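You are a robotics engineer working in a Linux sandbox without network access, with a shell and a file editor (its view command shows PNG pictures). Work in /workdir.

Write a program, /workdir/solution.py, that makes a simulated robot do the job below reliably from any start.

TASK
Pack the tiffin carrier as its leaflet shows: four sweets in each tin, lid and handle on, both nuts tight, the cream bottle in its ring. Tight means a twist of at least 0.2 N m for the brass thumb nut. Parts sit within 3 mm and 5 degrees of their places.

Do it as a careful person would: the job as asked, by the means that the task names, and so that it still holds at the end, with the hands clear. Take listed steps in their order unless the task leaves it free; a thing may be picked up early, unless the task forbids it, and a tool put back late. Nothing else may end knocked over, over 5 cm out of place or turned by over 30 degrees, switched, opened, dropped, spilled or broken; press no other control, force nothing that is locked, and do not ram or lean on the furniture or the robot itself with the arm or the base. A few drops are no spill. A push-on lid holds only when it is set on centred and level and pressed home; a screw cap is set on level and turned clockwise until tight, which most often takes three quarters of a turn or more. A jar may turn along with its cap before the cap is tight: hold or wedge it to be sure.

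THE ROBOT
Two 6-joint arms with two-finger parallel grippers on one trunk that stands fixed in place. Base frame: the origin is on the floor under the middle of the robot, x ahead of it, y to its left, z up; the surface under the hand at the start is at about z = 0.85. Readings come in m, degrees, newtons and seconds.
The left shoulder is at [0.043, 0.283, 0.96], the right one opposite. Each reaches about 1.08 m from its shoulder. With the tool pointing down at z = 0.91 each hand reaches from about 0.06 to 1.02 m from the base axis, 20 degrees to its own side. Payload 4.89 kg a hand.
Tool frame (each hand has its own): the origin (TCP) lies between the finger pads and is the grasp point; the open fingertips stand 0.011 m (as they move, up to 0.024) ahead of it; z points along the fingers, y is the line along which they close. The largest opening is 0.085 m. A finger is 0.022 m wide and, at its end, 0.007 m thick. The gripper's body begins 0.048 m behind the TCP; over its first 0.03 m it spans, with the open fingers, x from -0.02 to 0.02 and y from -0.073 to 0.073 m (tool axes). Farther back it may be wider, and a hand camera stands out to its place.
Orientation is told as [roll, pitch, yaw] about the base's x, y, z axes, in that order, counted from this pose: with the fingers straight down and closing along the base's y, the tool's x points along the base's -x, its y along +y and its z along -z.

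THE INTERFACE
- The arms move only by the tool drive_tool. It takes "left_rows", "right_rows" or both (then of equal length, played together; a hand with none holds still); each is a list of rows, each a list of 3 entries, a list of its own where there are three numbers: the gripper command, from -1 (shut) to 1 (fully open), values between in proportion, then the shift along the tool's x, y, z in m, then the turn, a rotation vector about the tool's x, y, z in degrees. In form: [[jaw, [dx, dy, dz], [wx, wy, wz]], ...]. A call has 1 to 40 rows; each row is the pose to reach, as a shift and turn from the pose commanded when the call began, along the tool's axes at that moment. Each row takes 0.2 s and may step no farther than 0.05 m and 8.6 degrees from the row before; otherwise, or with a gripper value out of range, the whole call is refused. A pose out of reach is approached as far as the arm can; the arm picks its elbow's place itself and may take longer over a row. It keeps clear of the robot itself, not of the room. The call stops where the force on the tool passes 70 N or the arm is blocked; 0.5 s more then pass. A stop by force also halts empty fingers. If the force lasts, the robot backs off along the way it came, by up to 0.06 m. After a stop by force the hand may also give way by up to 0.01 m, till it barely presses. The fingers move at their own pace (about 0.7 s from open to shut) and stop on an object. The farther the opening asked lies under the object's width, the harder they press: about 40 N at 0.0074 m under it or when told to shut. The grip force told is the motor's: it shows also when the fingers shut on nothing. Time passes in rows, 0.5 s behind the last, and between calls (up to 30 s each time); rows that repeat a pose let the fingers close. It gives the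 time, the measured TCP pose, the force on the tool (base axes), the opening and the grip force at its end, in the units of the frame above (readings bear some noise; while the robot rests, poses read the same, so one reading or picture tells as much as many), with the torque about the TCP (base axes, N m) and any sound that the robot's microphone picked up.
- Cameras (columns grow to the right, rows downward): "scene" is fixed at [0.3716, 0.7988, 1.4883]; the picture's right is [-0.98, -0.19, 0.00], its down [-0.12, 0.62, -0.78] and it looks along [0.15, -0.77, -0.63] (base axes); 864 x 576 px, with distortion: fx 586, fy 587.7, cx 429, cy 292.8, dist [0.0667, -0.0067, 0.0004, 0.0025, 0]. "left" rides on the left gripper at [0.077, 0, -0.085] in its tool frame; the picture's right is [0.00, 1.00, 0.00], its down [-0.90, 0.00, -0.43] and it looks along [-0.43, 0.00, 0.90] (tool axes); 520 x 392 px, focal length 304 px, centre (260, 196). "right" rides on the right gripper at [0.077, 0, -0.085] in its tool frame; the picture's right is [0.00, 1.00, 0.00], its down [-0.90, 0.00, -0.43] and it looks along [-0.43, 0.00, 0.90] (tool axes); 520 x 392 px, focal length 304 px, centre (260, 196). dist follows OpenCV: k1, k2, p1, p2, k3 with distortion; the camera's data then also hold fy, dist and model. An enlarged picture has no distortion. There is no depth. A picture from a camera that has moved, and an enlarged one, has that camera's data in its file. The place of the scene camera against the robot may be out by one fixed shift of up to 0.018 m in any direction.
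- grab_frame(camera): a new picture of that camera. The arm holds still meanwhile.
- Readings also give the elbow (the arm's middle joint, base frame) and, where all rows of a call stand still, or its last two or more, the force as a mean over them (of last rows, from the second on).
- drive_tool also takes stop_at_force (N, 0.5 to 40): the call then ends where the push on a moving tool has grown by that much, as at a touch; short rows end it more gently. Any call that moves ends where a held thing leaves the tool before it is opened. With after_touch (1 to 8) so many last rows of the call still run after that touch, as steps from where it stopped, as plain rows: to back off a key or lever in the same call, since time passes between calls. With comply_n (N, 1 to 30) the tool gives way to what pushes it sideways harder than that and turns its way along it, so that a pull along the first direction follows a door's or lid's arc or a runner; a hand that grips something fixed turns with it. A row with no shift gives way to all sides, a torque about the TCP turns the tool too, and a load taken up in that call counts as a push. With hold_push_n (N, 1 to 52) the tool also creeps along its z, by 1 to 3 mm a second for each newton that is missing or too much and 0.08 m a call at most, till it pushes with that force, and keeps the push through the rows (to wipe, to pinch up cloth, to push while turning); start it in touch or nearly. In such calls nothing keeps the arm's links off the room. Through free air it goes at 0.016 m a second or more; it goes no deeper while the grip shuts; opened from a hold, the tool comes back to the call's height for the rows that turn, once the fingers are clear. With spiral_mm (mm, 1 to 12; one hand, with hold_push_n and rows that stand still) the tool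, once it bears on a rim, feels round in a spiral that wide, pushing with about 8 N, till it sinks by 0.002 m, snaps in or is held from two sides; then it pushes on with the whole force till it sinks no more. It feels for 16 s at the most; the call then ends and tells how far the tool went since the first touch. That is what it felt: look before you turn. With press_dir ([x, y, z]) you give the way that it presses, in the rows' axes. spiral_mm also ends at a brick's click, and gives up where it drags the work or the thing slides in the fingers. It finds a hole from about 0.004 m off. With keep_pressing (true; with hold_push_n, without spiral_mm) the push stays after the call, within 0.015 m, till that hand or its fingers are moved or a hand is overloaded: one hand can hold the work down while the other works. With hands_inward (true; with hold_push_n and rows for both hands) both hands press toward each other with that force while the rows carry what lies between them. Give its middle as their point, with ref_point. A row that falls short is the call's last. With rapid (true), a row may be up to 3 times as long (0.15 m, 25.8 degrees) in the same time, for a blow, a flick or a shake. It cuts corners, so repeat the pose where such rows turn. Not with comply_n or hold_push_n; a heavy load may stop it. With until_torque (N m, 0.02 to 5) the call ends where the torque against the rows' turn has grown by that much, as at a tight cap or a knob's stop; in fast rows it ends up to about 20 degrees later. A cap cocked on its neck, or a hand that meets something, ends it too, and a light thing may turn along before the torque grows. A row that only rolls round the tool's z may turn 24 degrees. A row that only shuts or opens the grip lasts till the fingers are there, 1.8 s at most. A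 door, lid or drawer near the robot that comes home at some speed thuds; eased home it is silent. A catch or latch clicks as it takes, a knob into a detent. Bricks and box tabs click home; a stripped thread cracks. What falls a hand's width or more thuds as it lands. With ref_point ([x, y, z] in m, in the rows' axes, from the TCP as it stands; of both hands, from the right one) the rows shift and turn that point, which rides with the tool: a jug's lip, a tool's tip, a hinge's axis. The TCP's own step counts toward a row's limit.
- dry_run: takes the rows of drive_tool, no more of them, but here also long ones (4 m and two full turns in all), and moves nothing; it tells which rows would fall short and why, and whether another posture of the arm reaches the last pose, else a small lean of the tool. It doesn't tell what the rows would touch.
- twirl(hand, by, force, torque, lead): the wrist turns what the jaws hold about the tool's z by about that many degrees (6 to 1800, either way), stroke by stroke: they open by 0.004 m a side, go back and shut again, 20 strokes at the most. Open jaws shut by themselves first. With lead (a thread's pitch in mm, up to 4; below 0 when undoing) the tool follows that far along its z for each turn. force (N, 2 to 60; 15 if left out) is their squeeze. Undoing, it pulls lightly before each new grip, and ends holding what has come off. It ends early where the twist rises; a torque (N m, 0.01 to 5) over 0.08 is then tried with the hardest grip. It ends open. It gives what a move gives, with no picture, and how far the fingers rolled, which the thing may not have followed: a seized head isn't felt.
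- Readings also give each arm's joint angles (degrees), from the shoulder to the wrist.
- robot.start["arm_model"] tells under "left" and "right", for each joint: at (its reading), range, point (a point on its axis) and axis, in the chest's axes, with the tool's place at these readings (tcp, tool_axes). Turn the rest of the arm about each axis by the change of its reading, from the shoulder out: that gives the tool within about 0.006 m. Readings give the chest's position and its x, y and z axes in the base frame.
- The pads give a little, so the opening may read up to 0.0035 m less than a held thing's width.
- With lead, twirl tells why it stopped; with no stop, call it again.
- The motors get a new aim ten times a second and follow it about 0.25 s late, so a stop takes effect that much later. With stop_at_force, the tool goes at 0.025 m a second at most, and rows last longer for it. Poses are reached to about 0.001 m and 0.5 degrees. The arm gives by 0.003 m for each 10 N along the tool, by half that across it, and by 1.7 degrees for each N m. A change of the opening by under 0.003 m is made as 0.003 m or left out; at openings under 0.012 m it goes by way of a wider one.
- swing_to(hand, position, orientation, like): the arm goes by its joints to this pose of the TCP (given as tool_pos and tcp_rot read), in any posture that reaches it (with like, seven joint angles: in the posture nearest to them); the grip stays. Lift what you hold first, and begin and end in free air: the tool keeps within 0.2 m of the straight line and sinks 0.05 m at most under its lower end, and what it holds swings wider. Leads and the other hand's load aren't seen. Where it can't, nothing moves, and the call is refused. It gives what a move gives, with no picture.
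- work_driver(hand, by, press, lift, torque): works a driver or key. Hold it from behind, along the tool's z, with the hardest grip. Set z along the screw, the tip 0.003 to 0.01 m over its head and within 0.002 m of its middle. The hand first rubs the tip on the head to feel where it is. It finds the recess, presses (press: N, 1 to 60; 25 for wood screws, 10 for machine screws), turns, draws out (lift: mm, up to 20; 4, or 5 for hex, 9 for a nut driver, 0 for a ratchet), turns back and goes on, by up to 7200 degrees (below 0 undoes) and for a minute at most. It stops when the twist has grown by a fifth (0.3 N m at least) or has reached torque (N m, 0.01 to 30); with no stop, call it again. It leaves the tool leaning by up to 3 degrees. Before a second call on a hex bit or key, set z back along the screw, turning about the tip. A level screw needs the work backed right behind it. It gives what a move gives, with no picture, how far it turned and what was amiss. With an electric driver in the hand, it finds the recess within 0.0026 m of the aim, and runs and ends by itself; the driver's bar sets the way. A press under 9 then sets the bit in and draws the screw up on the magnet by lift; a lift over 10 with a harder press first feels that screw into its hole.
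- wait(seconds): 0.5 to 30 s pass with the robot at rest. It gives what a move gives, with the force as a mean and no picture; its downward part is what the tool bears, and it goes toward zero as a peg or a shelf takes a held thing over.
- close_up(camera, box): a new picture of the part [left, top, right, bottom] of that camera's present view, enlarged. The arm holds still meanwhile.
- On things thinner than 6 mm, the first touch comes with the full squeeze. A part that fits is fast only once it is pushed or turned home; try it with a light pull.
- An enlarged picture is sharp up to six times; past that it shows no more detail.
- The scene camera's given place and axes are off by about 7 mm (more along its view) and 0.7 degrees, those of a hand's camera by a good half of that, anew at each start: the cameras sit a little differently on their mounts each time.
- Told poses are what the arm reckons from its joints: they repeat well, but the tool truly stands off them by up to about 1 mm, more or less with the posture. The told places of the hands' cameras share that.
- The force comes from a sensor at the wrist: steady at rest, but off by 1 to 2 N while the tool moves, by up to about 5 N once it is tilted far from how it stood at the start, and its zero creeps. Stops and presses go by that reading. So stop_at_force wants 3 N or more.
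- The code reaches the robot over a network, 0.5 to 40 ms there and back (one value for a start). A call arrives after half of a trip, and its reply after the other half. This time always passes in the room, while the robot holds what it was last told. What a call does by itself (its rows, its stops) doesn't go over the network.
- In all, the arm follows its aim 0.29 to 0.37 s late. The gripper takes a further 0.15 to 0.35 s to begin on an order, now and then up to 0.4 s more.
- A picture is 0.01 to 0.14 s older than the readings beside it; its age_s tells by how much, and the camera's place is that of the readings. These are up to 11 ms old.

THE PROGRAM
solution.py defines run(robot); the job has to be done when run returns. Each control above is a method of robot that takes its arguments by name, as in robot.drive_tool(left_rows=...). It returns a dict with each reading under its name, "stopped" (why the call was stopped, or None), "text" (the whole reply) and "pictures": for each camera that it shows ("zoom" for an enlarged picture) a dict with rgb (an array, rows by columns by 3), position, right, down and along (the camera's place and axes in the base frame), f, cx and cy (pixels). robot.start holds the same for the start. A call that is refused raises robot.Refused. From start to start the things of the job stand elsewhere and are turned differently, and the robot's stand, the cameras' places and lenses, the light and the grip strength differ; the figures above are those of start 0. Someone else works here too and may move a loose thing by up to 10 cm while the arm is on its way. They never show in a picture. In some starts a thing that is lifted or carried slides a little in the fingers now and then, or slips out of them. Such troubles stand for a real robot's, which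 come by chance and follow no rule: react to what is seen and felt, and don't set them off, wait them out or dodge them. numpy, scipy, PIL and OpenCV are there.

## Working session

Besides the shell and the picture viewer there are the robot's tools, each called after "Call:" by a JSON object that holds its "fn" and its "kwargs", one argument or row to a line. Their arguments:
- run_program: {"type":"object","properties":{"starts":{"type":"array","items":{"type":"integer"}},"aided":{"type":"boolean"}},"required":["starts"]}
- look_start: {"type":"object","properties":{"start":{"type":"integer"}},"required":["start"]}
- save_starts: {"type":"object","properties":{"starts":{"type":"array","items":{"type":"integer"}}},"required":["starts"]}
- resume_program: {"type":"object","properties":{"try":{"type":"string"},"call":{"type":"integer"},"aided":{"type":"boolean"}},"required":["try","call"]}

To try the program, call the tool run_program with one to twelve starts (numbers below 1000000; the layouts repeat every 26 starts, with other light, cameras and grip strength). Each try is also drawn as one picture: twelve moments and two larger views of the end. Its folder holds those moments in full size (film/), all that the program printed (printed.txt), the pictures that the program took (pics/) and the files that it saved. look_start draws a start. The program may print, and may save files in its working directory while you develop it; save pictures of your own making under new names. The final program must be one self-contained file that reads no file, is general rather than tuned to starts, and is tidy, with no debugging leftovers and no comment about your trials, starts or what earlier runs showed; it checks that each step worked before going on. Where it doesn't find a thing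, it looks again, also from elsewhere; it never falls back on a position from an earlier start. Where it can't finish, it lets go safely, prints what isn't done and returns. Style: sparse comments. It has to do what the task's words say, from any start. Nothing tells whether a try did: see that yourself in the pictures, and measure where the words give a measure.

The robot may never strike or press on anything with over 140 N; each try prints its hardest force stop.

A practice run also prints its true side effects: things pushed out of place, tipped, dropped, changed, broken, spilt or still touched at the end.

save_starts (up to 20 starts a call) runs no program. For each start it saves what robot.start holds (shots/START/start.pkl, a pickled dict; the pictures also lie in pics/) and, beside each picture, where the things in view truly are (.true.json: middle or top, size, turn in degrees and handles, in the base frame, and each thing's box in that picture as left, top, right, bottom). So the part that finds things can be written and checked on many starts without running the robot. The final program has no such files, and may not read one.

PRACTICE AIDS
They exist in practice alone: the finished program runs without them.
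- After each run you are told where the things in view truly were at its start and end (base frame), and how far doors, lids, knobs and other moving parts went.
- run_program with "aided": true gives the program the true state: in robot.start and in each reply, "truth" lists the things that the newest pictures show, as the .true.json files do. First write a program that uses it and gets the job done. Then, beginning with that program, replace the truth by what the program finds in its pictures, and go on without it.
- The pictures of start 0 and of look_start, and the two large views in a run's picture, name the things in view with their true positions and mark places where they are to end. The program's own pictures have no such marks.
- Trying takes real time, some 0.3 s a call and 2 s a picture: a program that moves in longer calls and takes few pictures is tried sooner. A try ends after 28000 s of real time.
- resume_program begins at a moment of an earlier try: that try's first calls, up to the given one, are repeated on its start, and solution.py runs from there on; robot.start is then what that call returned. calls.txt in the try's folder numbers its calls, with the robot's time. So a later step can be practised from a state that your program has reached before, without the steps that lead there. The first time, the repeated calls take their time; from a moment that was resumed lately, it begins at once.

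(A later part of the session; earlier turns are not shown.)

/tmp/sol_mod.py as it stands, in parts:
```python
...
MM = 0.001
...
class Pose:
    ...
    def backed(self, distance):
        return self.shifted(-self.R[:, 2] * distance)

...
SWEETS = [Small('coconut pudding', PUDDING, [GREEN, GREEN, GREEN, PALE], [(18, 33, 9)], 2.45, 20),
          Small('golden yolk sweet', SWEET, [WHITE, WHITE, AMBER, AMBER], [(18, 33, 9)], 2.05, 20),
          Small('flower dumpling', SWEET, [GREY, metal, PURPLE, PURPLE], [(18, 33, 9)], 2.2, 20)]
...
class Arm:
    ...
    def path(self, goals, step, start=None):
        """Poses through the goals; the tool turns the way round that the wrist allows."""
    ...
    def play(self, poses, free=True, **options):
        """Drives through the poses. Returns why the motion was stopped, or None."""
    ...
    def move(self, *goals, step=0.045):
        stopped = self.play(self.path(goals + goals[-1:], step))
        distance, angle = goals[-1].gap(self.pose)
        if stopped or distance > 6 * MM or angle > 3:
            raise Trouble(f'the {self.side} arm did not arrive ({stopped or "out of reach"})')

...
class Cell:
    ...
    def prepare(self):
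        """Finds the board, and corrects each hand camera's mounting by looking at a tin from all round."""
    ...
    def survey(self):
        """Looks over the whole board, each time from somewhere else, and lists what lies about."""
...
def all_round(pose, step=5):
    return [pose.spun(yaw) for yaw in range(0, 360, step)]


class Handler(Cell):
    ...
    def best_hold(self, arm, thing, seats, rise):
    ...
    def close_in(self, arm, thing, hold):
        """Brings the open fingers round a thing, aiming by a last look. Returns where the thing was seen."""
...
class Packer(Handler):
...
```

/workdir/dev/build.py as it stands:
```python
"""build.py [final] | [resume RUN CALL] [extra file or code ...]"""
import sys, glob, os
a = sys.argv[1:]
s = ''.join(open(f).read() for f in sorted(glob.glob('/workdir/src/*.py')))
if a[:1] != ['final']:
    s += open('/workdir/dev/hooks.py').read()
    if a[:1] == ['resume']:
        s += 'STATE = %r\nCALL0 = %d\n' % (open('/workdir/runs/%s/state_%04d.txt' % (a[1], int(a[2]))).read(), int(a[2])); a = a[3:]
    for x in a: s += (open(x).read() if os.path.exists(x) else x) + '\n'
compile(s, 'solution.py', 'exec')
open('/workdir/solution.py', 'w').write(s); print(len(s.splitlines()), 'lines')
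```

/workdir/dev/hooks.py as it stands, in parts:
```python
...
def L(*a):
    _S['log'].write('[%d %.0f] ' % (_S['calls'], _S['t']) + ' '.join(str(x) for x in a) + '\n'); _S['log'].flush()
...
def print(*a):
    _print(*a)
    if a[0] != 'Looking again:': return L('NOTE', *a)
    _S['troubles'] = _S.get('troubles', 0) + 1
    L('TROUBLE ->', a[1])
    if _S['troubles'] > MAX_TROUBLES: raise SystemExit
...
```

```bash
cd /workdir; cat dev/grips.py; python3 dev/grips.py 037 | cut -c1-260 | head -60
```

```text
import re,glob,sys,numpy as np,collections
rows=[]
for f in sorted(glob.glob('/workdir/runs/02[3-9]*/log.txt')+glob.glob('/workdir/runs/0[3-9][0-9]*/log.txt')):
    if f.split('/')[3][:3] < (sys.argv[1] if len(sys.argv)>1 else '0'): continue
    kind=None; cur=None
    for l in open(f,errors='replace'):
        m=re.search(r'\[(\d+) \d+\] seek (\w+) (.*?) \(.* t([\d.]+) y.*lean \[(.*)\]',l)
        if m: kind=m[3]; cur=dict(run=f.split('/')[3],call=int(m[1]),kind=kind,side=m[2],tilt=float(m[4]),lean=np.linalg.norm([float(x) for x in m[5].split()]),grip=None,flick=0,reg=[],slip=False)
        if cur is None: continue
        if 'held thing left' in l and 'drive_tool' in l: cur['flick']+=1
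        m=re.search(r'grip \w+ asked ([\d.]+) width ([\d.]+) squeeze ([-\d.]+)',l)
        if m and cur['grip'] is None: cur['grip']=tuple(map(float,m.groups())); rows.append(cur)
        elif m: cur=None; continue
        m=re.search(r'regard_load .*\((\S+) (\S+) (\S+) t.* w ([\d.]+) sq ([-\d.]+)',l)
        if m: cur['reg'].append(tuple(map(float,m.groups())))
        if 'trouble in regard' in l and not cur['slip']: cur['slip']=len(cur['reg'])+1
if __name__=='__main__':
  for kind in ('coconut pudding','golden yolk sweet','flower dumpling'):
    R=[r for r in rows if r['kind']==kind]
    print(kind,len(R))
    for a in sorted({r['grip'][0] for r in R}):
        Q=[r for r in R if r['grip'][0]==a]
        w=np.array([r['grip'][1] for r in Q]); s=np.array([r['grip'][2] for r in Q])
        print('  ask',a,len(Q),'width',np.percentile(w,[0,10,50,90,100]).round(1),'sq',np.percentile(s,[0,10,50,90,100]).round(1),'slips',sum(bool(r['slip']) for r in Q),'flick',sum(bool(r['flick']) for r in Q))
    for r in R:
        if r['slip'] or r['flick']: print('     ',r['run'],r['call'],r['side'],'t%.0f l%.0f'%(r['tilt'],r['lean']),r['grip'],'flick',r['flick'],'slip',r['slip'],[(x[2],x[3],x[4]) for x in r['reg']])
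coconut pudding 41
  ask 30.6 41 width [29.6 30.7 30.9 31.3 31.3] sq [0.  0.2 0.9 1.3 2.2] slips 1 flick 7
      037_start179 232 right t0 l0 (30.6, 30.9, 0.3) flick 1 slip 2 [(22.2, 30.9, 0.4)]
      037_start188 466 right t0 l0 (30.6, 31.3, 0.0) flick 1 slip False []
      037_start203 252 right t0 l0 (30.6, 30.9, 0.5) flick 1 slip False [(21.5, 30.9, 0.4), (20.7, 30.9, 0.9), (21.7, 30.9, 0.8)]
      037_start203 311 left t0 l0 (30.6, 30.9, 0.0) flick 1 slip False []
      037_start206 196 right t0 l0 (30.6, 30.8, 1.0) flick 1 slip False [(21.0, 30.8, 1.3), (21.8, 30.8, 1.5)]
      037_start206 308 right t0 l0 (30.6, 31.2, 0.6) flick 1 slip False [(20.9, 31.2, 0.7), (22.2, 31.2, 0.0), (21.5, 31.2, 0.6)]
      037_start222 246 left t0 l0 (30.6, 30.8, 0.1) flick 1 slip False []
golden yolk sweet 36
  ask 30.9 36 width [31.9 32.  32.4 32.9 32.9] sq [0.5 1.2 2.3 4.3 5.2] slips 1 flick 9
      037_start179 520 right t0 l0 (30.9, 32.4, 2.0) flick 1 slip False [(19.5, 32.4, 2.2), (19.7, 32.4, 2.3), (19.8, 32.4, 1.4)]
      037_start186 337 right t0 l0 (30.9, 32.9, 4.9) flick 1 slip False [(19.1, 32.9, 5.0), (19.9, 32.9, 5.7), (19.0, 32.9, 5.1)]
      037_start186 366 right t0 l0 (30.9, 32.9, 5.2) flick 1 slip False [(19.7, 32.9, 5.2), (19.2, 32.9, 5.1), (19.3, 32.9, 4.8)]
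      037_start186 443 right t0 l0 (30.9, 32.9, 3.8) flick 1 slip False [(18.8, 32.9, 3.3), (19.2, 32.9, 2.9), (18.2, 32.9, 3.5)]
      037_start203 608 right t0 l0 (30.9, 32.3, 2.0) flick 1 slip False [(18.6, 32.3, 1.7), (19.2, 32.3, 2.0), (18.5, 32.3, 2.1)]
      037_start206 530 right t0 l0 (30.9, 32.9, 3.5) flick 1 slip 1 []
      037_start210 378 right t0 l0 (30.9, 32.4, 2.1) flick 1 slip False [(19.3, 32.4, 1.5), (18.9, 32.4, 2.1), (18.4, 32.4, 1.6)]
      037_start215 410 right t26 l10 (30.9, 32.4, 2.1) flick 1 slip False [(18.7, 32.4, 2.7), (17.8, 32.4, 3.0)]
      037_start222 393 right t0 l0 (30.9, 32.7, 3.7) flick 1 slip False [(18.3, 32.7, 3.4), (20.3, 32.7, 4.4), (18.3, 32.7, 3.3)]
flower dumpling 37
  ask 30.8 37 width [30.  30.7 31.2 31.4 31.6] sq [0.  0.1 0.7 1.4 1.9] slips 0 flick 10
      037_start203 675 right t0 l0 (30.8, 31.3, 0.9) flick 1 slip False [(19.4, 31.3, 0.9), (19.0, 31.3, 1.3), (19.1, 31.3, 0.9)]
      037_start203 735 right t0 l0 (30.8, 31.6, 0.6) flick 1 slip False [(18.4, 31.6, 0.5), (18.7, 31.6, 0.2), (18.2, 31.6, 0.7)]
      037_start206 819 right t0 l0 (30.8, 31.2, 0.3) flick 1 slip False [(18.1, 31.2, 0.1), (20.3, 31.2, 0.3), (19.8, 31.2, 0.4)]
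      037_start210 543 right t0 l0 (30.8, 31.2, 0.4) flick 1 slip False [(18.6, 31.2, 0.5), (19.2, 31.2, 0.5), (19.3, 31.2, 0.2)]
      037_start210 572 right t0 l0 (30.8, 31.6, 0.4) flick 1 slip False [(18.7, 31.6, 0.1), (19.4, 31.6, 0.1), (19.3, 31.6, 0.2)]
      037_start210 601 right t0 l0 (30.8, 30.8, 1.9) flick 1 slip False [(18.5, 30.8, 1.5), (19.2, 30.4, 1.2)]
      037_start210 802 right t22 l25 (30.8, 31.2, 0.3) flick 1 slip False [(18.9, 31.2, 0.9), (18.9, 31.2, 0.7)]
      037_start215 501 right t0 l0 (30.8, 31.2, 0.7) flick 1 slip False [(18.7, 31.2, 0.5), (17.7, 31.2, 0.8), (17.3, 31.2, 1.1)]
      037_start215 531 right t0 l0 (30.8, 31.2, 0.0) flick 1 slip False []
      037_start215 592 right t0 l0 (30.8, 31.2, 0.5) flick 1 slip False [(18.4, 31.2, 0.6), (17.6, 31.2, 0.6), (17.4, 31.2, 0.0)]
```

```bash
cd /workdir; ls dev
```

```text
base0.py
build.py
cands.pkl
data.py
e1.py
e2.py
ed.py
exp_close.py
exp_curve.py
exp_g2.py
exp_g3.py
exp_grip.py
exp_line.py
exp_nut.py
exp_skip.py
exp_soft.py
exp_soft2.py
exp_soft3.py
exp_survey.py
exp_tight.py
exp_twirl.py
exp_verify.py
exp_wedge.py
fit0.py
fix.pkl
geo2.py
geo3.py
geo_tin.py
grips.py
hooks.py
large.pkl
layouts.pkl
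lg.py
lib.py
mont.py
ov.py
ov2.py
plan.py
raw.sh
rings.pkl
runpics.py
sh.py
slides.py
soft2.py
soft3.py
state.py
states.py
t1.py
t10.py
t11.py
t12.py
t13.py
t14.py
t2.py
t20.py
t21.py
t22.py
t23.py
t3.py
t30.py
t31.py
t32.py
t33.py
t4.py
t40.py
t41.py
t5.py
t50.py
t51.py
t52.py
t53.py
t6.py
t7.py
t8.py
t9.py
why.py
```

```bash
cd /workdir; grep -n -E "seek .* coconut|grip right asked|held thing|trouble|Looking" runs/037_start188/log.txt | cut -c1-190 | head -70; ls runs/037_start188 | grep -v -E "^(ov_|state_)"
```

```text
37:[136 104] trouble in seek the next part was not found where it can be taken
70:[231 162] trouble in seek the next part was not found where it can be taken
102:[330 220] trouble in seek the next part was not found where it can be taken
157:[466 334] seek right coconut pudding (619.3 -296.3 867.7 t0.1 y0.0) hold [ 619. -296.  890.] yaw 30 lean [0. 0. 0.] cpu 3.0
160:[470 344] drive_tool stopped: stopped in row 5 (right hand): the held thing left the tool; the commanded pose is now the measured one | 
161:[471 345] grip right asked 30.6 width 31.3 squeeze 0.0 cpu 0.0
162:[472 347] grip right asked 34.5 width 35.4 squeeze 0.1 cpu 0.0
163:[473 349] grip right asked 30.1 width 30.3 squeeze 0.3 cpu 0.0
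176:[485 362] grip right asked 38.0 width 38.1 squeeze 0.1 cpu 0.0
182:[497 374] seek right coconut pudding (642.3 -372.4 867.5 t0.1 y0.0) hold [ 642. -372.  889.] yaw -10 lean [0. 0. 0.] cpu 1.5
185:[501 383] grip right asked 30.6 width 29.6 squeeze 2.2 cpu 0.0
198:[513 398] grip right asked 38.0 width 38.1 squeeze 0.0 cpu 0.0
205:[525 412] seek right coconut pudding (543.6 -219.1 867.6 t0.1 y0.0) hold [ 544. -219.  890.] yaw 20 lean [0. 0. 0.] cpu 2.1
208:[529 421] grip right asked 30.6 width 30.9 squeeze 1.2 cpu 0.0
221:[541 434] grip right asked 38.0 width 38.4 squeeze 0.0 cpu 0.0
229:[557 449] seek right coconut pudding (428.4 -155.5 863.8 t23.9 y-8.0) hold [ 419. -155.  884.] yaw -0 lean [ -0. -25.   0.] cpu 7.1
232:[562 461] grip right asked 30.6 width 31.3 squeeze 1.0 cpu 0.0
239:[569 471] grip right asked 38.0 width 37.7 squeeze 0.0 cpu 0.0
243:[576 479] seek right coconut pudding (569.3 -120.4 867.6 t0.1 y-0.0) hold [ 569. -120.  889.] yaw 20 lean [0. 0. 0.] cpu 2.2
246:[580 489] grip right asked 30.6 width 30.9 squeeze 1.3 cpu 0.0
259:[592 501] grip right asked 38.0 width 38.4 squeeze 0.0 cpu 0.0
295:[649 584] grip right asked 30.9 width 32.6 squeeze 3.8 cpu 0.0
308:[661 595] grip right asked 38.0 width 38.1 squeeze 0.0 cpu 0.0
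348:[776 684] grip right asked 30.9 width 32.3 squeeze 1.6 cpu 0.0
361:[788 696] grip right asked 38.0 width 37.7 squeeze 0.0 cpu 0.0
371:[805 716] grip right asked 30.9 width 32.6 squeeze 2.6 cpu 0.0
384:[817 730] grip right asked 38.0 width 38.1 squeeze 0.1 cpu 0.0
396:[841 769] grip right asked 30.8 width 30.9 squeeze 0.9 cpu 0.0
403:[848 781] grip right asked 38.0 width 37.7 squeeze 0.1 cpu 0.0
417:[906 856] trouble in seek the next part was not found where it can be taken
450:[1050 979] trouble in seek the next part was not found where it can be taken
482:[1190 1103] trouble in seek the next part was not found where it can be taken
515:[1334 1230] trouble in seek the next part was not found where it can be taken
calls.txt
film
film.png
log.txt
pics
printed.txt
solution.py
```

```bash
cd /workdir; cat dev/exp_soft2.py | head -40; for r in runs/03[56]*; do grep -c "NOTE" $r/log.txt; done | tr '\n' ' '; ls runs | cut -c1-3 | uniq -c | tr '\n' ' '
```

```text
METHODS = dict(a=(36, 32.6, 29), b=(37, 33.8, 29.6), c=(35, 31.8, 28.4), d=(34.8, 29.4), e=(36.4, 33.1, 29.8))
def EXPERIMENT(robot):
    p = Packer(robot); p.prepare(); p.survey()
    rng = np.random.default_rng(int(robot.start['pictures']['scene']['rgb'].sum() % 9973))
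    things = [t for t in p.loose if t.kind in (SWEETS[0], SWEETS[2]) and t.score > 0.36 and t.pose.tilt < 35]
    ims = []
    for thing in sorted(things, key=lambda t: t.pose.p[1]):
        kind = thing.kind; arm = p.arms[1]; out = []
        def grip(w):
            arm.opening = w * MM
            s = arm.play([arm.aim] * 2, free=False)
            return '%s%.1f/%.1f' % ('!' if s else '', arm.width * 1e3, arm.squeeze)
        def shot(text):
            v = arm.look_at(thing.middle, 0.026)
            im = cv2.resize(v.rgb, (200, 150), interpolation=cv2.INTER_AREA); cv2.putText(im, text, (2, 14), 0, 0.5, (255, 0, 0), 1); ims.append(im)
        try:
            hold = p.best_hold(arm, thing, all_round(thing.pose), 0.03)[1]
            if hold is None: continue
            p.close_in(arm, thing, hold); base = arm.aim
            shot(kind.name[:3])
            for mode in list(rng.permutation(list(METHODS))) + list(rng.permutation(list(METHODS))):
                res = [grip(w) for w in METHODS[mode] + METHODS[mode][-1:]]
                L('NOTE trial', kind.name[:3], '%.0f,%.0f' % tuple(thing.pose.p[:2] * 1e3), mode, ' '.join(res))
                grip(hold.open / MM)
                if '!' in ''.join(res): break
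                arm.play([base.shifted(base.R[:, 1] * rng.uniform(-0.5, 0.5) * MM)], free=False)
            shot('after ' + mode + '!' * ('!' in ''.join(res)))
            arm.move(arm.aim.backed(0.04))
        except Trouble as e:
            L('NOTE skipped', kind.name[:3], e)
            with contextlib.suppress(Trouble): arm.move(arm.aim.backed(0.03))
    ims += [ims[0] * 0] * (-len(ims) % 8)
    cv2.imwrite('g.png', np.vstack([np.hstack(ims[i:i + 8]) for i in range(0, len(ims), 8)])[..., ::-1])
1 1 1 1 1 1 1 0 0 0 0 1 1 1 1 1       1 003       1 004       4 005       1 006       1 007       2 008       9 009       1 010       2 011       1 012      10 013       1 014       1 015       1 016       1 017       2 018       1 019       1 020       1 021       1 022       4 023       4 024       4 025       4 026       6 027       8 028       8 029      12 030       4 031       4 032       4 033       4 034       8 035       8 036       8 037       4 038       2 039       1 040 
```

```bash
cd /workdir; grep -l "NOTE trial" runs/*/log.txt; ls dev/soft*.py; cat dev/soft2.py | head -30; ls /workdir/runs/036*/ -d
```

```text
runs/030_start103/log.txt
runs/030_start107/log.txt
runs/031_start102/log.txt
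runs/031_start104/log.txt
runs/031_start114/log.txt
runs/031_start66/log.txt
runs/032_start102/log.txt
runs/032_start103/log.txt
runs/032_start107/log.txt
runs/032_start113/log.txt
dev/soft2.py
dev/soft3.py
import re,glob,sys,collections,numpy as np
T=collections.defaultdict(list)
for f in sorted(glob.glob('/workdir/runs/%s*/log.txt'%sys.argv[1])):
    last=None;k=0
    for l in open(f):
        if 'NOTE trial' in l:
            w=l.split()[4:]; k=k+1 if w[1]==last else 0; last=w[1]
            T[w[0],w[2]].append(w[3:])
            if '!' in l: print(f.split('/')[3],k,*w)
        elif 'NOTE' in l: print(l.strip())
for k in sorted(T):
    ok=[r for r in T[k] if '!' not in ''.join(r)]
    a=np.array([[[float(x) for x in s.split('/')] for s in r] for r in ok])
    print(k,len(T[k]),'flick',len(T[k])-len(ok),'w',a[...,0].mean(0).round(1),'sd',a[...,0].std(0).round(1),'sq',a[...,1].mean(0).round(1))
/workdir/runs/036_start179/
/workdir/runs/036_start186/
/workdir/runs/036_start188/
/workdir/runs/036_start190/
/workdir/runs/036_start194/
/workdir/runs/036_start195/
/workdir/runs/036_start199/
/workdir/runs/036_start200/
```

```bash
cd /workdir; python3 dev/soft2.py 031 | cut -c1-200; python3 dev/soft3.py 032 | cut -c1-200 | tail -45
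```

```text
031_start102 3 flo 770,-360 b 37.2/0.1 33.8/0.1 !30.8/1.0 30.4/0.6
031_start102 3 coc 567,-347 b 36.9/0.1 33.8/0.1 !30.4/1.9 30.0/1.6
031_start102 7 coc 566,-281 e 36.1/0.1 33.1/0.0 30.0/13.6 !30.8/0.3
031_start102 9 flo 740,-277 d 35.0/0.1 !29.6/1.5 30.0/1.3
031_start102 8 flo 504,-269 b 37.2/0.1 33.8/0.0 !30.0/1.0 30.0/0.7
031_start102 7 flo 710,-184 c 35.3/0.0 32.3/0.1 !30.8/0.0 29.3/1.8
031_start104 0 coc 627,-430 a 36.5/0.1 33.3/0.1 37.6/0.1 !35.2/1.1
031_start104 0 flo 728,-278 e 35.9/0.0 33.3/0.1 !31.5/3.9 !39.5/1.3
[220 211] NOTE skipped flo the flower dumpling is no longer there
031_start104 0 flo 746,-166 b 37.2/0.0 34.0/0.1 !29.6/0.3 29.6/1.0
031_start104 4 flo 788,-104 d 34.8/0.2 !39.1/0.7 30.0/1.4
031_start104 2 coc 433,-14 b 36.9/0.1 34.0/0.0 !31.2/4.0 30.4/0.8
031_start114 0 flo 676,-378 e 36.0/0.0 33.1/0.0 !30.5/0.5 30.7/1.3
031_start114 1 coc 567,-364 d 34.8/0.1 !30.5/0.8 30.5/0.5
031_start114 1 coc 559,-309 c 34.8/0.0 31.9/0.5 !29.5/0.4 29.5/0.6
031_start114 4 flo 696,-298 c 35.3/0.0 31.9/0.1 !34.8/2.1 29.3/0.8
031_start114 3 coc 567,-165 a 36.5/0.1 32.4/0.1 !30.0/1.2 30.0/0.5
031_start114 2 flo 738,-126 a 35.5/0.1 32.9/0.1 !29.5/0.1 29.5/1.0
031_start114 1 coc 393,4 d 34.8/0.0 !30.0/0.3 30.0/0.1
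031_start66 8 coc 623,-332 d 34.8/0.1 !30.0/0.9 30.0/0.6
031_start66 6 flo 814,-202 d 34.8/0.0 33.1/0.1 !30.7/3.3
031_start66 3 coc 602,-183 d 34.8/0.1 !29.5/0.1 29.5/0.3
031_start66 0 coc 531,-118 d 34.8/0.1 !28.8/0.1 29.3/0.2
031_start66 8 coc 432,-68 e 36.0/0.0 33.1/0.1 !30.4/0.8 30.4/0.8
031_start66 7 flo 782,-26 a 36.4/0.1 32.4/0.0 !29.3/1.2 29.3/1.3
('coc', 'a') 18 flick 2 w [36.2 32.7 29.7 29.8] sd [0.4 0.3 0.5 0.5] sq [0.1 0.2 1.8 1.8]
('coc', 'b') 17 flick 2 w [37.2 33.9 30.2 30.2] sd [0.2 0.3 0.4 0.4] sq [0.1 0.  1.2 1.4]
('coc', 'c') 17 flick 1 w [35.1 32.  29.4 29.4] sd [0.2 0.3 0.3 0.3] sq [0.1 0.4 2.  2.1]
('coc', 'd') 21 flick 5 w [35.  30.2 30.1] sd [0.3 0.3 0.3] sq [0.1 1.4 1.3]
('coc', 'e') 16 flick 2 w [36.4 33.1 30.5 30.4] sd [0.4 0.3 0.3 0.3] sq [0.1 0.1 1.2 1.2]
('flo', 'a') 16 flick 2 w [36.1 32.7 29.8 29.8] sd [0.3 0.2 0.2 0.2] sq [0.1 0.1 1.6 1.4]
('flo', 'b') 19 flick 3 w [37.1 34.  30.1 30.1] sd [0.3 0.3 0.3 0.3] sq [0.1 0.1 1.4 1.3]
('flo', 'c') 17 flick 2 w [35.1 32.  29.3 29.3] sd [0.2 0.2 0.4 0.4] sq [0.1 0.4 2.1 1.9]
('flo', 'd') 15 flick 3 w [34.8 30.3 30.2] sd [0.3 0.2 0.2] sq [0.1 1.3 1.2]
('flo', 'e') 15 flick 2 w [36.7 33.1 30.4 30.4] sd [0.3 0.3 0.3 0.3] sq [0.1 0.1 1.  1.1]
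032_start102 0 coc 566,-413 30.7 33.8/0.1 !40.3/0.0 31.2/1.0 | False True [-0.2, -0.4, -0.4]
[144 121] NOTE skipped flo the flower dumpling is no longer there
032_start102 1 coc 566,-347 32.0 35.3/0.1 31.9/0.1 31.9/0.0 | False False [-0.0, -0.1, -3.7]
032_start102 4 flo 739,-278 30.7 34.6/0.0 !31.2/0.1 31.2/0.1 | False True [-0.1, -0.2, -0.0]
032_start102 0 flo 504,-269 31.6 35.3/0.0 31.9/0.0 31.9/0.1 | False False [0.1, -0.2, 7.2]
032_start102 0 coc 582,-212 31.6 35.3/0.1 31.9/0.1 31.9/0.0 | False False [0.0, 0.1, 5.6]
032_start102 0 flo 710,-184 30.7 33.8/0.0 !32.3/0.6 31.2/1.1 | False True [-0.1, 0.0, 0.9]
032_start103 2 flo 620,-375 30.7 33.9/0.0 !30.7/0.0 31.4/0.6 | False True [0.0, -0.6, 0.6]
032_start103 5 flo 742,-255 31.2 34.9/0.0 30.1/1.9 30.1/1.4 | True True [-0.0, -0.3, -0.2]
032_start103 2 gol 679,-254 32.0 35.5/0.1 32.3/0.1 32.3/0.1 | False False [0.0, 0.1, -3.1]
[351 394] NOTE skipped coc the coconut pudding is no longer there
032_start103 6 coc 611,-163 32.0 35.2/0.1 32.0/0.2 32.0/0.1 | False False [0.0, -0.0, 6.7]
032_start103 7 coc 529,-112 32.0 34.9/0.0 32.0/0.0 32.0/0.0 | False False [-0.0, -0.1, 1.1]
032_start103 1 flo 788,-52 31.6 35.2/0.1 32.0/0.1 32.0/0.0 | False False [0.0, 0.1, -3.8]
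032_start107 0 flo 796,-363 31.2 34.5/0.1 !31.6/0.1 31.9/0.3 | False True [-0.1, -0.2, -0.4]
032_start107 6 coc 676,-308 31.6 35.1/0.0 32.5/0.3 32.5/0.1 | False False [-0.0, 0.0, -0.5]
032_start107 1 flo 796,-296 30.7 34.5/0.1 !30.4/0.0 30.7/0.1 | False True [0.0, -0.3, 0.0]
032_start107 4 coc 607,-216 30.7 34.5/1.2 31.9/2.6 31.9/2.9 | False False [-0.0, 0.2, -3.3]
032_start107 1 flo 807,-178 31.2 34.5/0.0 32.8/0.9 !31.9/0.1 | False True [-0.2, -0.1, -0.3]
032_start107 1 coc 644,-144 30.7 33.9/0.0 30.4/2.9 !40.0/0.0 | False True [-0.1, -0.2, 0.3]
032_start113 1 coc 816,-476 31.2 34.4/0.0 33.2/0.2 !31.6/0.1 | False True [0.1, -0.3, -0.5]
032_start113 0 flo 760,-464 31.2 34.8/0.1 28.0/15.7 !31.2/0.1 | False True [-0.1, -0.2, 0.0]
032_start113 2 flo 864,-420 31.6 34.8/0.0 32.0/0.1 32.0/0.0 | False False [0.0, 0.1, 7.3]
032_start113 7 coc 513,-369 30.7 34.4/0.0 !30.8/0.0 31.2/0.3 | False True [-0.2, -0.4, 0.6]
032_start113 5 flo 844,-276 30.7 34.0/0.1 !30.8/0.2 30.8/0.4 | False True [-0.1, 0.1, -0.3]
032_start113 4 coc 641,-249 31.6 34.8/0.1 32.0/0.0 32.0/0.1 | False False [0.0, 0.2, -3.3]
032_start113 0 coc 568,-70 30.7 34.0/0.1 30.4/6.7 !32.0/1.7 | False True [-0.1, 0.2, 0.6]
('coc', '30.7') 18 bad 5 w [34. 31. 31.] sd [0.4 0.5 0.5] sq [0.1 0.7 0.7] slide [-0.2  0.5  1.3]
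('coc', '31.2') 14 bad 1 w [34.6 31.5 31.5] sd [0.4 0.5 0.5] sq [0.1 0.5 0.6] slide [-1.   0.3  0.8]
('coc', '31.6') 18 bad 3 w [35.  31.8 31.8] sd [0.3 0.2 0.2] sq [0.  0.6 0.4] slide [-1.4  0.4  0.8]
('coc', '32.0') 15 bad 3 w [35.4 32.1 32.1] sd [0.3 0.3 0.3] sq [0.  0.4 0.3] slide [-0.6  0.   0.7]
('flo', '30.7') 11 bad 5 w [34.2 30.9 30.8] sd [0.4 0.4 0.4] sq [0.  0.8 0.8] slide [-0.8 -0.4  0.6]
('flo', '31.2') 13 bad 4 w [34.7 31.5 31.5] sd [0.4 0.2 0.2] sq [0.1 0.6 0.4] slide [-0.   0.2  0.8]
('flo', '31.6') 11 bad 3 w [34.9 31.8 31.8] sd [0.1 0.5 0.5] sq [0.1 0.3 0.5] slide [-0.6  0.2  1.8]
('flo', '32.0') 6 bad 0 w [35.6 32.2 32.2] sd [0.2 0.3 0.3] sq [0.1 0.4 0.3] slide [-0.4 -0.2  3.1]
('gol', '30.7') 4 bad 0 w [33.9 32.4 32.4] sd [0.3 0.3 0.3] sq [0.1 2.2 2.5] slide [-1.  -0.6  1. ]
('gol', '31.2') 3 bad 0 w [34.3 32.3 32.3] sd [0.4 0.4 0.4] sq [0.  1.9 1.8] slide [-0.3  0.8  1.3]
('gol', '31.6') 4 bad 0 w [35.  32.2 32.2] sd [0.1 0.3 0.3] sq [0.  0.7 0.6] slide [-0.5 -0.2  0.5]
('gol', '32.0') 4 bad 1 w [35.2 32.3 32.3] sd [0.4 0.4 0.4] sq [0.  0.8 1. ] slide [-0.6  0.3  0.7]
```

```bash
cd /workdir; cat > dev/exp_soft4.py <<'EOF'
def EXPERIMENT(robot):
    p = Packer(robot); p.prepare(); p.survey()
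    rng = np.random.default_rng(int(robot.start['pictures']['scene']['rgb'].sum() % 9973))
    things = [t for t in p.loose if t.kind.soft and t.score > 0.36 and t.pose.tilt < 35]
    for thing in sorted(things, key=lambda t: t.pose.p[1]):
        kind = thing.kind; arm = p.arms[1]
        def grip(w, rows=2):
            arm.opening = w * MM
            s = arm.play([arm.aim] * rows, free=False)
            return '%s%.1f/%.1f' % ('!' if s else '', arm.width * 1e3, arm.squeeze)
        try:
            hold = p.best_hold(arm, thing, all_round(thing.pose), 0.03)[1]
            if hold is None: continue
            p.close_in(arm, thing, hold); base = arm.aim
            for trial in range(3 if kind is SWEETS[1] else 7):
                first = rng.choice([31.9, 31.6]); res = []
                for tighter in (0, 0.3, 0.6, 1.0, 1.5):
                    grip(first - tighter + 3.4, 1)
                    res.append(grip(first - tighter, 4))
                    if '!' in res[-1] or arm.squeeze > (0.65 if kind is SWEETS[1] else 0.25): break
                if kind is not SWEETS[1] and '!' not in res[-1]:
                    res += ['|', grip(first - tighter - 3.1, 5)]
                L('NOTE trial', kind.name[:3], '%.0f,%.0f' % tuple(thing.pose.p[:2] * 1e3), first, ' '.join(res))
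                if '!' in ''.join(res):
                    L('NOTE after', grip(arm.opening / MM, 5)); break
            grip(hold.open / MM)
            arm.move(arm.aim.backed(0.04))
        except Trouble as e:
            L('NOTE skipped', kind.name[:3], e)
            with contextlib.suppress(Trouble): arm.move(arm.aim.backed(0.03))
EOF
python3 dev/build.py dev/exp_soft4.py
```

```text
2054 lines
```

Call:
{"fn": "run_program", "kwargs": {
  "starts": [102,107,114,188]
}}

```text
start 102: the program ran to its end; ended at 632 s after 469 calls; force stops 0; side effects: none; picture: runs/041_start102/film.png
truly, at the start (base frame, m): tiffin frame middle [0.591, -0.07, 0.945], turned -90.0 degrees; green tiffin tin middle [0.642, 0.323, 0.882], turned 156.0 degrees; coconut pudding middle [0.567, -0.413, 0.868], turned 90.0 degrees; coconut pudding middle [0.567, -0.347, 0.868], turned 107.0 degrees; coconut pudding middle [0.567, -0.281, 0.868], turned 124.0 degrees; coconut pudding middle [0.583, -0.212, 0.868], turned 53.0 degrees; yellow tiffin tin middle [0.62, 0.105, 0.882], turned 0.0 degrees; golden yolk sweet middle [0.627, -0.427, 0.871], turned -54.0 degrees; golden yolk sweet middle [0.631, -0.347, 0.871], turned 107.0 degrees; golden yolk sweet middle [0.653, -0.277, 0.871], turned -175.0 degrees; golden yolk sweet middle [0.656, -0.194, 0.871], turned 21.0 degrees; pink tiffin tin middle [0.458, -0.385, 0.882], turned -90.0 degrees; flower dumpling middle [0.505, -0.269, 0.871], turned -83.0 degrees; flower dumpling middle [0.771, -0.36, 0.863], turned 47.0 degrees; flower dumpling middle [0.74, -0.277, 0.863], turned -18.0 degrees; flower dumpling middle [0.711, -0.184, 0.871], turned -76.0 degrees
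truly, at the end (base frame, m): tiffin frame middle [0.591, -0.07, 0.945], turned -90.0 degrees; green tiffin tin middle [0.642, 0.323, 0.882], turned 156.0 degrees; coconut pudding middle [0.567, -0.413, 0.868], turned 90.0 degrees; coconut pudding middle [0.567, -0.347, 0.868], turned 106.0 degrees; coconut pudding middle [0.567, -0.281, 0.868], turned 124.0 degrees; coconut pudding middle [0.582, -0.212, 0.868], turned 54.0 degrees; yellow tiffin tin middle [0.62, 0.105, 0.882], turned 0.0 degrees; golden yolk sweet middle [0.627, -0.427, 0.871], turned -55.0 degrees; golden yolk sweet middle [0.631, -0.347, 0.871], turned 107.0 degrees; golden yolk sweet middle [0.653, -0.277, 0.871], turned -175.0 degrees; golden yolk sweet middle [0.656, -0.194, 0.871], turned 21.0 degrees; pink tiffin tin middle [0.458, -0.385, 0.882], turned -90.0 degrees; flower dumpling middle [0.505, -0.268, 0.871], turned -84.0 degrees; flower dumpling middle [0.771, -0.36, 0.863], turned 47.0 degrees; flower dumpling middle [0.74, -0.277, 0.863], turned -18.0 degrees; flower dumpling middle [0.711, -0.184, 0.871], turned -76.0 degrees

start 107: the program ran to its end; ended at 425 s after 337 calls; force stops 0; side effects: none; picture: runs/041_start107/film.png
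truly, at the start (base frame, m): tiffin frame middle [0.691, -0.02, 0.945], turned -90.0 degrees; green tiffin tin middle [0.795, 0.352, 0.882], turned -48.0 degrees; coconut pudding middle [0.675, -0.308, 0.868], turned 161.0 degrees; coconut pudding middle [0.607, -0.216, 0.868], turned 9.0 degrees; coconut pudding middle [0.481, -0.185, 0.865], turned -26.0 degrees; coconut pudding middle [0.644, -0.144, 0.868], turned 13.0 degrees; yellow tiffin tin middle [0.72, 0.155, 0.882], turned 0.0 degrees; golden yolk sweet middle [0.731, -0.363, 0.871], turned 90.0 degrees; golden yolk sweet middle [0.864, -0.313, 0.863], turned 52.0 degrees; golden yolk sweet middle [0.715, -0.248, 0.871], turned 169.0 degrees; golden yolk sweet middle [0.731, -0.165, 0.871], turned 141.0 degrees; pink tiffin tin middle [0.514, -0.405, 0.882], turned -80.0 degrees; flower dumpling middle [0.795, -0.363, 0.871], turned 90.0 degrees; flower dumpling middle [0.795, -0.297, 0.871], turned 107.0 degrees; flower dumpling middle [0.807, -0.179, 0.871], turned 115.0 degrees; flower dumpling middle [0.843, -0.12, 0.865], turned 98.0 degrees
truly, at the end (base frame, m): tiffin frame middle [0.691, -0.02, 0.945], turned -90.0 degrees; green tiffin tin middle [0.795, 0.352, 0.882], turned -48.0 degrees; coconut pudding middle [0.675, -0.307, 0.868], turned 161.0 degrees; coconut pudding middle [0.607, -0.216, 0.868], turned 9.0 degrees; coconut pudding middle [0.481, -0.185, 0.865], turned -24.0 degrees; coconut pudding middle [0.644, -0.144, 0.868], turned 13.0 degrees; yellow tiffin tin middle [0.72, 0.155, 0.882], turned 0.0 degrees; golden yolk sweet middle [0.731, -0.364, 0.871], turned 91.0 degrees; golden yolk sweet middle [0.864, -0.314, 0.863], turned 51.0 degrees; golden yolk sweet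 middle [0.715, -0.249, 0.871], turned 168.0 degrees; golden yolk sweet middle [0.731, -0.165, 0.871], turned 141.0 degrees; pink tiffin tin middle [0.514, -0.405, 0.882], turned -80.0 degrees; flower dumpling middle [0.795, -0.363, 0.871], turned 90.0 degrees; flower dumpling middle [0.795, -0.297, 0.871], turned 107.0 degrees; flower dumpling middle [0.807, -0.179, 0.871], turned 114.0 degrees; flower dumpling middle [0.843, -0.12, 0.865], turned 98.0 degrees

start 114: the program ran to its end; ended at 319 s after 264 calls; force stops 0; side effects: none; picture: runs/041_start114/film.png
truly, at the start (base frame, m): tiffin frame middle [0.591, -0.02, 0.945], turned -90.0 degrees; green tiffin tin middle [0.692, 0.336, 0.882], turned -106.0 degrees; coconut pudding middle [0.567, -0.363, 0.868], turned 90.0 degrees; coconut pudding middle [0.559, -0.308, 0.868], turned 40.0 degrees; coconut pudding middle [0.392, 0.004, 0.868], turned 125.0 degrees; coconut pudding middle [0.567, -0.165, 0.868], turned 141.0 degrees; yellow tiffin tin middle [0.62, 0.155, 0.882], turned 0.0 degrees; golden yolk sweet middle [0.603, -0.433, 0.867], turned 168.0 degrees; golden yolk sweet middle [0.631, -0.297, 0.871], turned 107.0 degrees; golden yolk sweet middle [0.642, -0.233, 0.871], turned 33.0 degrees; golden yolk sweet middle [0.651, -0.15, 0.871], turned 108.0 degrees; pink tiffin tin middle [0.416, -0.339, 0.882], turned -73.0 degrees; flower dumpling middle [0.676, -0.378, 0.871], turned 54.0 degrees; flower dumpling middle [0.695, -0.297, 0.871], turned 107.0 degrees; flower dumpling middle [0.74, -0.184, 0.865], turned -63.0 degrees; flower dumpling middle [0.739, -0.126, 0.863], turned -88.0 degrees
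truly, at the end (base frame, m): tiffin frame middle [0.591, -0.02, 0.945], turned -90.0 degrees; green tiffin tin middle [0.692, 0.336, 0.882], turned -106.0 degrees; coconut pudding middle [0.567, -0.363, 0.868], turned 90.0 degrees; coconut pudding middle [0.559, -0.308, 0.868], turned 40.0 degrees; coconut pudding middle [0.393, 0.004, 0.868], turned 125.0 degrees; coconut pudding middle [0.567, -0.165, 0.868], turned 141.0 degrees; yellow tiffin tin middle [0.62, 0.155, 0.882], turned 0.0 degrees; golden yolk sweet middle [0.604, -0.433, 0.867], turned 168.0 degrees; golden yolk sweet middle [0.631, -0.298, 0.871], turned 107.0 degrees; golden yolk sweet middle [0.576, -0.207, 0.871], turned 29.0 degrees; blue tiffin lid middle [0.43, 0.382, 0.868], turned -81.0 degrees; tiffin handle middle [0.435, -0.13, 0.887], turned -90.0 degrees; little cream bottle middle [0.396, -0.102, 0.895], turned -6.0 degrees; brass thumb nut middle [0.472, 0.068, 0.868], turned -55.0 degrees; brass thumb nut middle [0.507, -0.193, 0.868], turned 133.0 degrees; long dough board middle [0.555, -0.02, 0.858], turned -90.0 degrees

start 188: the program ran to its end; ended at 618 s after 456 calls; force stops 0; side effects: pinto tako2 broken; pinto chor0 broken; pinto chor3 broken; picture: runs/041_start188/film.png
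truly, at the start (base frame, m): tiffin frame middle [0.639, -0.025, 0.945], turned -90.0 degrees; green tiffin tin middle [0.734, 0.325, 0.882], turned -8.0 degrees; coconut pudding middle [0.642, -0.371, 0.868], turned -21.0 degrees; coconut pudding middle [0.619, -0.295, 0.868], turned 80.0 degrees; coconut pudding middle [0.544, -0.218, 0.868], turned -159.0 degrees; coconut pudding middle [0.428, -0.154, 0.865], turned 149.0 degrees; yellow tiffin tin middle [0.668, 0.15, 0.882], turned 0.0 degrees; golden yolk sweet middle [0.619, -0.23, 0.871], turned -151.0 degrees; golden yolk sweet middle [0.819, -0.3, 0.863], turned -147.0 degrees; golden yolk sweet middle [0.678, -0.236, 0.871], turned 124.0 degrees; golden yolk sweet middle [0.662, -0.172, 0.871], turned -173.0 degrees; pink tiffin tin middle [0.505, -0.34, 0.882], turned -90.0 degrees; flower dumpling middle [0.745, -0.404, 0.871], turned 13.0 degrees; flower dumpling middle [0.742, -0.302, 0.871], turned 107.0 degrees; flower dumpling middle [0.742, -0.236, 0.871], turned 124.0 degrees; flower dumpling middle [0.78, -0.126, 0.867], turned 117.0 degrees
truly, at the end (base frame, m): tiffin frame middle [0.639, -0.025, 0.945], turned -90.0 degrees; green tiffin tin middle [0.734, 0.325, 0.882], turned -8.0 degrees; coconut pudding middle [0.642, -0.371, 0.868], turned -22.0 degrees; coconut pudding middle [0.62, -0.296, 0.868], turned 79.0 degrees; coconut pudding middle [0.544, -0.219, 0.868], turned -159.0 degrees; coconut pudding middle [0.427, -0.155, 0.864], turned 150.0 degrees; yellow tiffin tin middle [0.668, 0.15, 0.882], turned 0.0 degrees; golden yolk sweet middle [0.62, -0.23, 0.871], turned -151.0 degrees; pink tiffin tin middle [0.505, -0.34, 0.882], turned -90.0 degrees; flower dumpling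 middle [0.742, -0.237, 0.871], turned 124.0 degrees; flower dumpling middle [0.781, -0.127, 0.867], turned 118.0 degrees; blue tiffin lid middle [0.488, 0.35, 0.869], turned -69.0 degrees; tiffin handle middle [0.483, -0.135, 0.887], turned -90.0 degrees; little cream bottle middle [0.455, 0.147, 0.895], turned 55.0 degrees; brass thumb nut middle [0.478, 0.09, 0.868], turned -30.0 degrees; brass thumb nut middle [0.543, 0.116, 0.868], turned 54.0 degrees
```

```bash
cd /workdir; cat > dev/soft4.py <<'EOF'
import glob,sys,collections,numpy as np
for f in sorted(glob.glob('/workdir/runs/%s*/log.txt'%sys.argv[1])):
    last=None;k=0;n=collections.Counter();sq=collections.defaultdict(list)
    for l in open(f):
        if 'NOTE trial' in l:
            w=l.split()[4:]; k=k+1 if w[1]==last else 0; last=w[1]
            body=' '.join(w[3:]); a,_,b=body.partition('|'); g='gol' if w[0]=='gol' else 'soft'
            n[g,'s1']+=len(a.split()); n[g,'s1!']+='!' in a; n[g,'s2']+=bool(b); n[g,'s2!']+='!' in b
            if b and '!' not in b: sq[g].append(float(b.split('/')[1]))
            if '!' in l: print('  ',f.split('/')[3],k,*w)
        elif 'NOTE after' in l: print('        ',l.split()[-1])
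    print(f.split('/')[3],dict(n),np.percentile(sq['soft'],[0,10,50,90,100]).round(1))
EOF
python3 dev/soft4.py 041
```

```text
   041_start102 6 coc 567,-413 31.6 !31.9/0.0
         31.9/0.6
   041_start102 4 flo 740,-277 31.9 32.3/0.1 32.3/0.1 31.5/0.2 !31.2/0.2
         31.5/0.1
   041_start102 1 flo 710,-184 31.6 !31.5/0.1
         31.5/0.4
041_start102 {('gol', 's1'): 21, ('gol', 's1!'): 0, ('gol', 's2'): 0, ('gol', 's2!'): 0, ('soft', 's1'): 90, ('soft', 's1!'): 3, ('soft', 's2'): 46, ('soft', 's2!'): 0} [1.  1.3 1.8 2.4 2.9]
   041_start107 0 flo 796,-362 31.6 30.4/1.4 | !31.3/6.1
         29.6/1.9
   041_start107 3 flo 795,-296 31.9 31.9/0.1 31.9/0.1 31.3/0.4 | !38.0/0.1
         28.4/0.8
   041_start107 0 coc 607,-216 31.6 31.9/0.4 | !29.6/0.9
         29.6/1.3
   041_start107 2 flo 807,-178 31.6 31.9/0.7 | !29.3/0.6
         29.3/0.9
   041_start107 0 coc 644,-144 31.9 31.9/0.2 !31.9/0.2
         32.5/0.1
041_start107 {('gol', 's1'): 21, ('gol', 's1!'): 0, ('gol', 's2'): 0, ('gol', 's2!'): 0, ('soft', 's1'): 37, ('soft', 's1!'): 1, ('soft', 's2'): 23, ('soft', 's2!'): 4} [1.1 1.7 2.2 2.7 3. ]
   041_start114 0 flo 676,-378 31.6 31.9/0.6 | !29.3/0.4
         29.5/1.2
   041_start114 1 coc 567,-363 31.6 31.9/0.1 31.9/0.7 | !29.3/1.1
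         29.3/1.2
   041_start114 0 coc 559,-308 31.9 31.9/0.0 32.4/0.3 | !30.5/1.5
         29.3/1.0
   041_start114 2 flo 695,-298 31.9 31.9/0.1 31.9/0.0 31.2/0.4 | !28.8/0.1
         28.8/0.6
   041_start114 0 flo 740,-126 31.9 32.4/0.1 31.7/0.4 | !28.8/0.4
         29.3/0.8
   041_start114 0 coc 393,4 31.9 31.9/0.2 32.4/0.6 | !29.5/1.6
         29.5/1.2
041_start114 {('gol', 's1'): 15, ('gol', 's1!'): 0, ('gol', 's2'): 0, ('gol', 's2!'): 0, ('soft', 's1'): 15, ('soft', 's1!'): 0, ('soft', 's2'): 9, ('soft', 's2!'): 6} [2.6 2.7 2.9 3.2 3.3]
   041_start188 1 flo 745,-406 31.6 30.3/1.2 | !28.9/0.1
         29.2/0.3
   041_start188 0 gol 620,-231 31.6 !33.7/1.9
         32.6/3.5
   041_start188 5 coc 543,-219 31.9 32.0/0.1 32.3/0.2 31.6/0.2 29.9/1.7 | !27.9/0.0
         28.6/0.5
   041_start188 6 flo 780,-127 31.6 32.0/0.2 30.3/1.1 | !28.6/0.4
         28.6/0.8
041_start188 {('soft', 's1'): 88, ('soft', 's1!'): 0, ('soft', 's2'): 50, ('soft', 's2!'): 3, ('gol', 's1'): 14, ('gol', 's1!'): 1, ('gol', 's2'): 0, ('gol', 's2!'): 0} [1.2 1.6 1.9 2.5 2.7]
```

```bash
cd /workdir; python3 - <<'EOF'
import glob,re,collections,numpy as np,sys
sys.path.insert(0,'dev'); sys.argv=['x','027']
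import grips
B=collections.defaultdict(lambda:[0,0])
for r in grips.rows:
    if r['kind'] in ('coconut pudding','flower dumpling'):
        B[r['run']][0]+=bool(r['flick']); B[r['run']][1]+=1
out=[]
for f in sorted(glob.glob('runs/0[23]*/log.txt')):
    S=collections.defaultdict(list)
    for l in open(f,errors='replace'):
        m=re.search(r'grip (\w+) asked ([\d.]+) width ([\d.]+) squeeze ([-\d.]+)',l)
        if m and float(m[2])==0 and float(m[3])<8: S[m[1]].append(float(m[4]))
    run=f.split('/')[1]
    if S and B[run][1]: out.append((max(max(v) for v in S.values()),run,{k[0]:round(float(np.median(v)),1) for k,v in S.items()},B[run]))
for o in sorted(out): print(o[1],o[2],o[3])
EOF
```

```text
034_start140 {'l': 17.9, 'r': 17.5} [4, 10]
036_start190 {'l': 18.1, 'r': 18.0} [4, 10]
037_start203 {'l': 18.8, 'r': 19.0} [4, 10]
035_start178 {'l': 19.1, 'r': 18.6} [2, 8]
034_start149 {'l': 19.2, 'r': 18.5} [0, 9]
037_start210 {'l': 18.8, 'r': 19.1} [4, 13]
029_start102 {'l': 19.3, 'r': 18.8} [2, 9]
029_start107 {'l': 19.9, 'r': 20.1} [2, 12]
027_start69 {'l': 20.6, 'r': 20.6} [2, 7]
036_start195 {'l': 21.6, 'r': 21.6} [4, 12]
029_start114 {'l': 22.5, 'r': 22.7} [1, 10]
027_start75 {'l': 22.6, 'r': 22.9} [1, 8]
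027_start70 {'l': 23.0, 'r': 22.7} [3, 7]
035_start163 {'l': 23.9, 'r': 23.9} [4, 12]
036_start200 {'l': 23.4, 'r': 23.8} [4, 9]
029_start113 {'l': 24.5, 'r': 24.4} [4, 12]
027_start66 {'l': 24.5, 'r': 24.5} [2, 11]
037_start215 {'l': 26.3, 'r': 25.8} [3, 8]
035_start172 {'l': 25.4, 'r': 26.6} [0, 11]
035_start167 {'l': 27.9, 'r': 27.6} [5, 11]
036_start194 {'l': 28.2, 'r': 27.5} [4, 11]
037_start206 {'l': 29.4, 'r': 29.5} [3, 10]
029_start106 {'l': 29.9, 'r': 29.5} [1, 10]
029_start105 {'l': 29.9, 'r': 29.2} [2, 11]
029_start103 {'l': 31.0, 'r': 30.5} [2, 8]
037_start179 {'l': 31.6, 'r': 31.6} [1, 11]
035_start170 {'l': 31.6, 'r': 31.5} [2, 12]
029_start104 {'l': 31.6, 'r': 31.2} [4, 11]
036_start179 {'l': 31.7, 'r': 31.8} [3, 15]
034_start130 {'l': 32.7, 'r': 32.7} [1, 10]
037_start188 {'l': 33.5} [1, 6]
036_start188 {'l': 34.0} [1, 10]
035_start171 {'l': 34.5, 'r': 34.9} [0, 10]
037_start186 {'l': 37.5, 'r': 37.6} [0, 9]
027_start65 {'l': 37.5, 'r': 37.6} [0, 9]
035_start176 {'l': 37.8, 'r': 37.3} [2, 10]
036_start186 {'l': 37.8, 'r': 37.4} [1, 11]
027_start73 {'l': 38.4, 'r': 38.5} [2, 8]
036_start199 {'l': 39.6, 'r': 39.5} [0, 8]
037_start222 {'l': 39.8, 'r': 39.0} [1, 11]
034_start135 {'l': 39.6, 'r': 40.2} [1, 9]
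```

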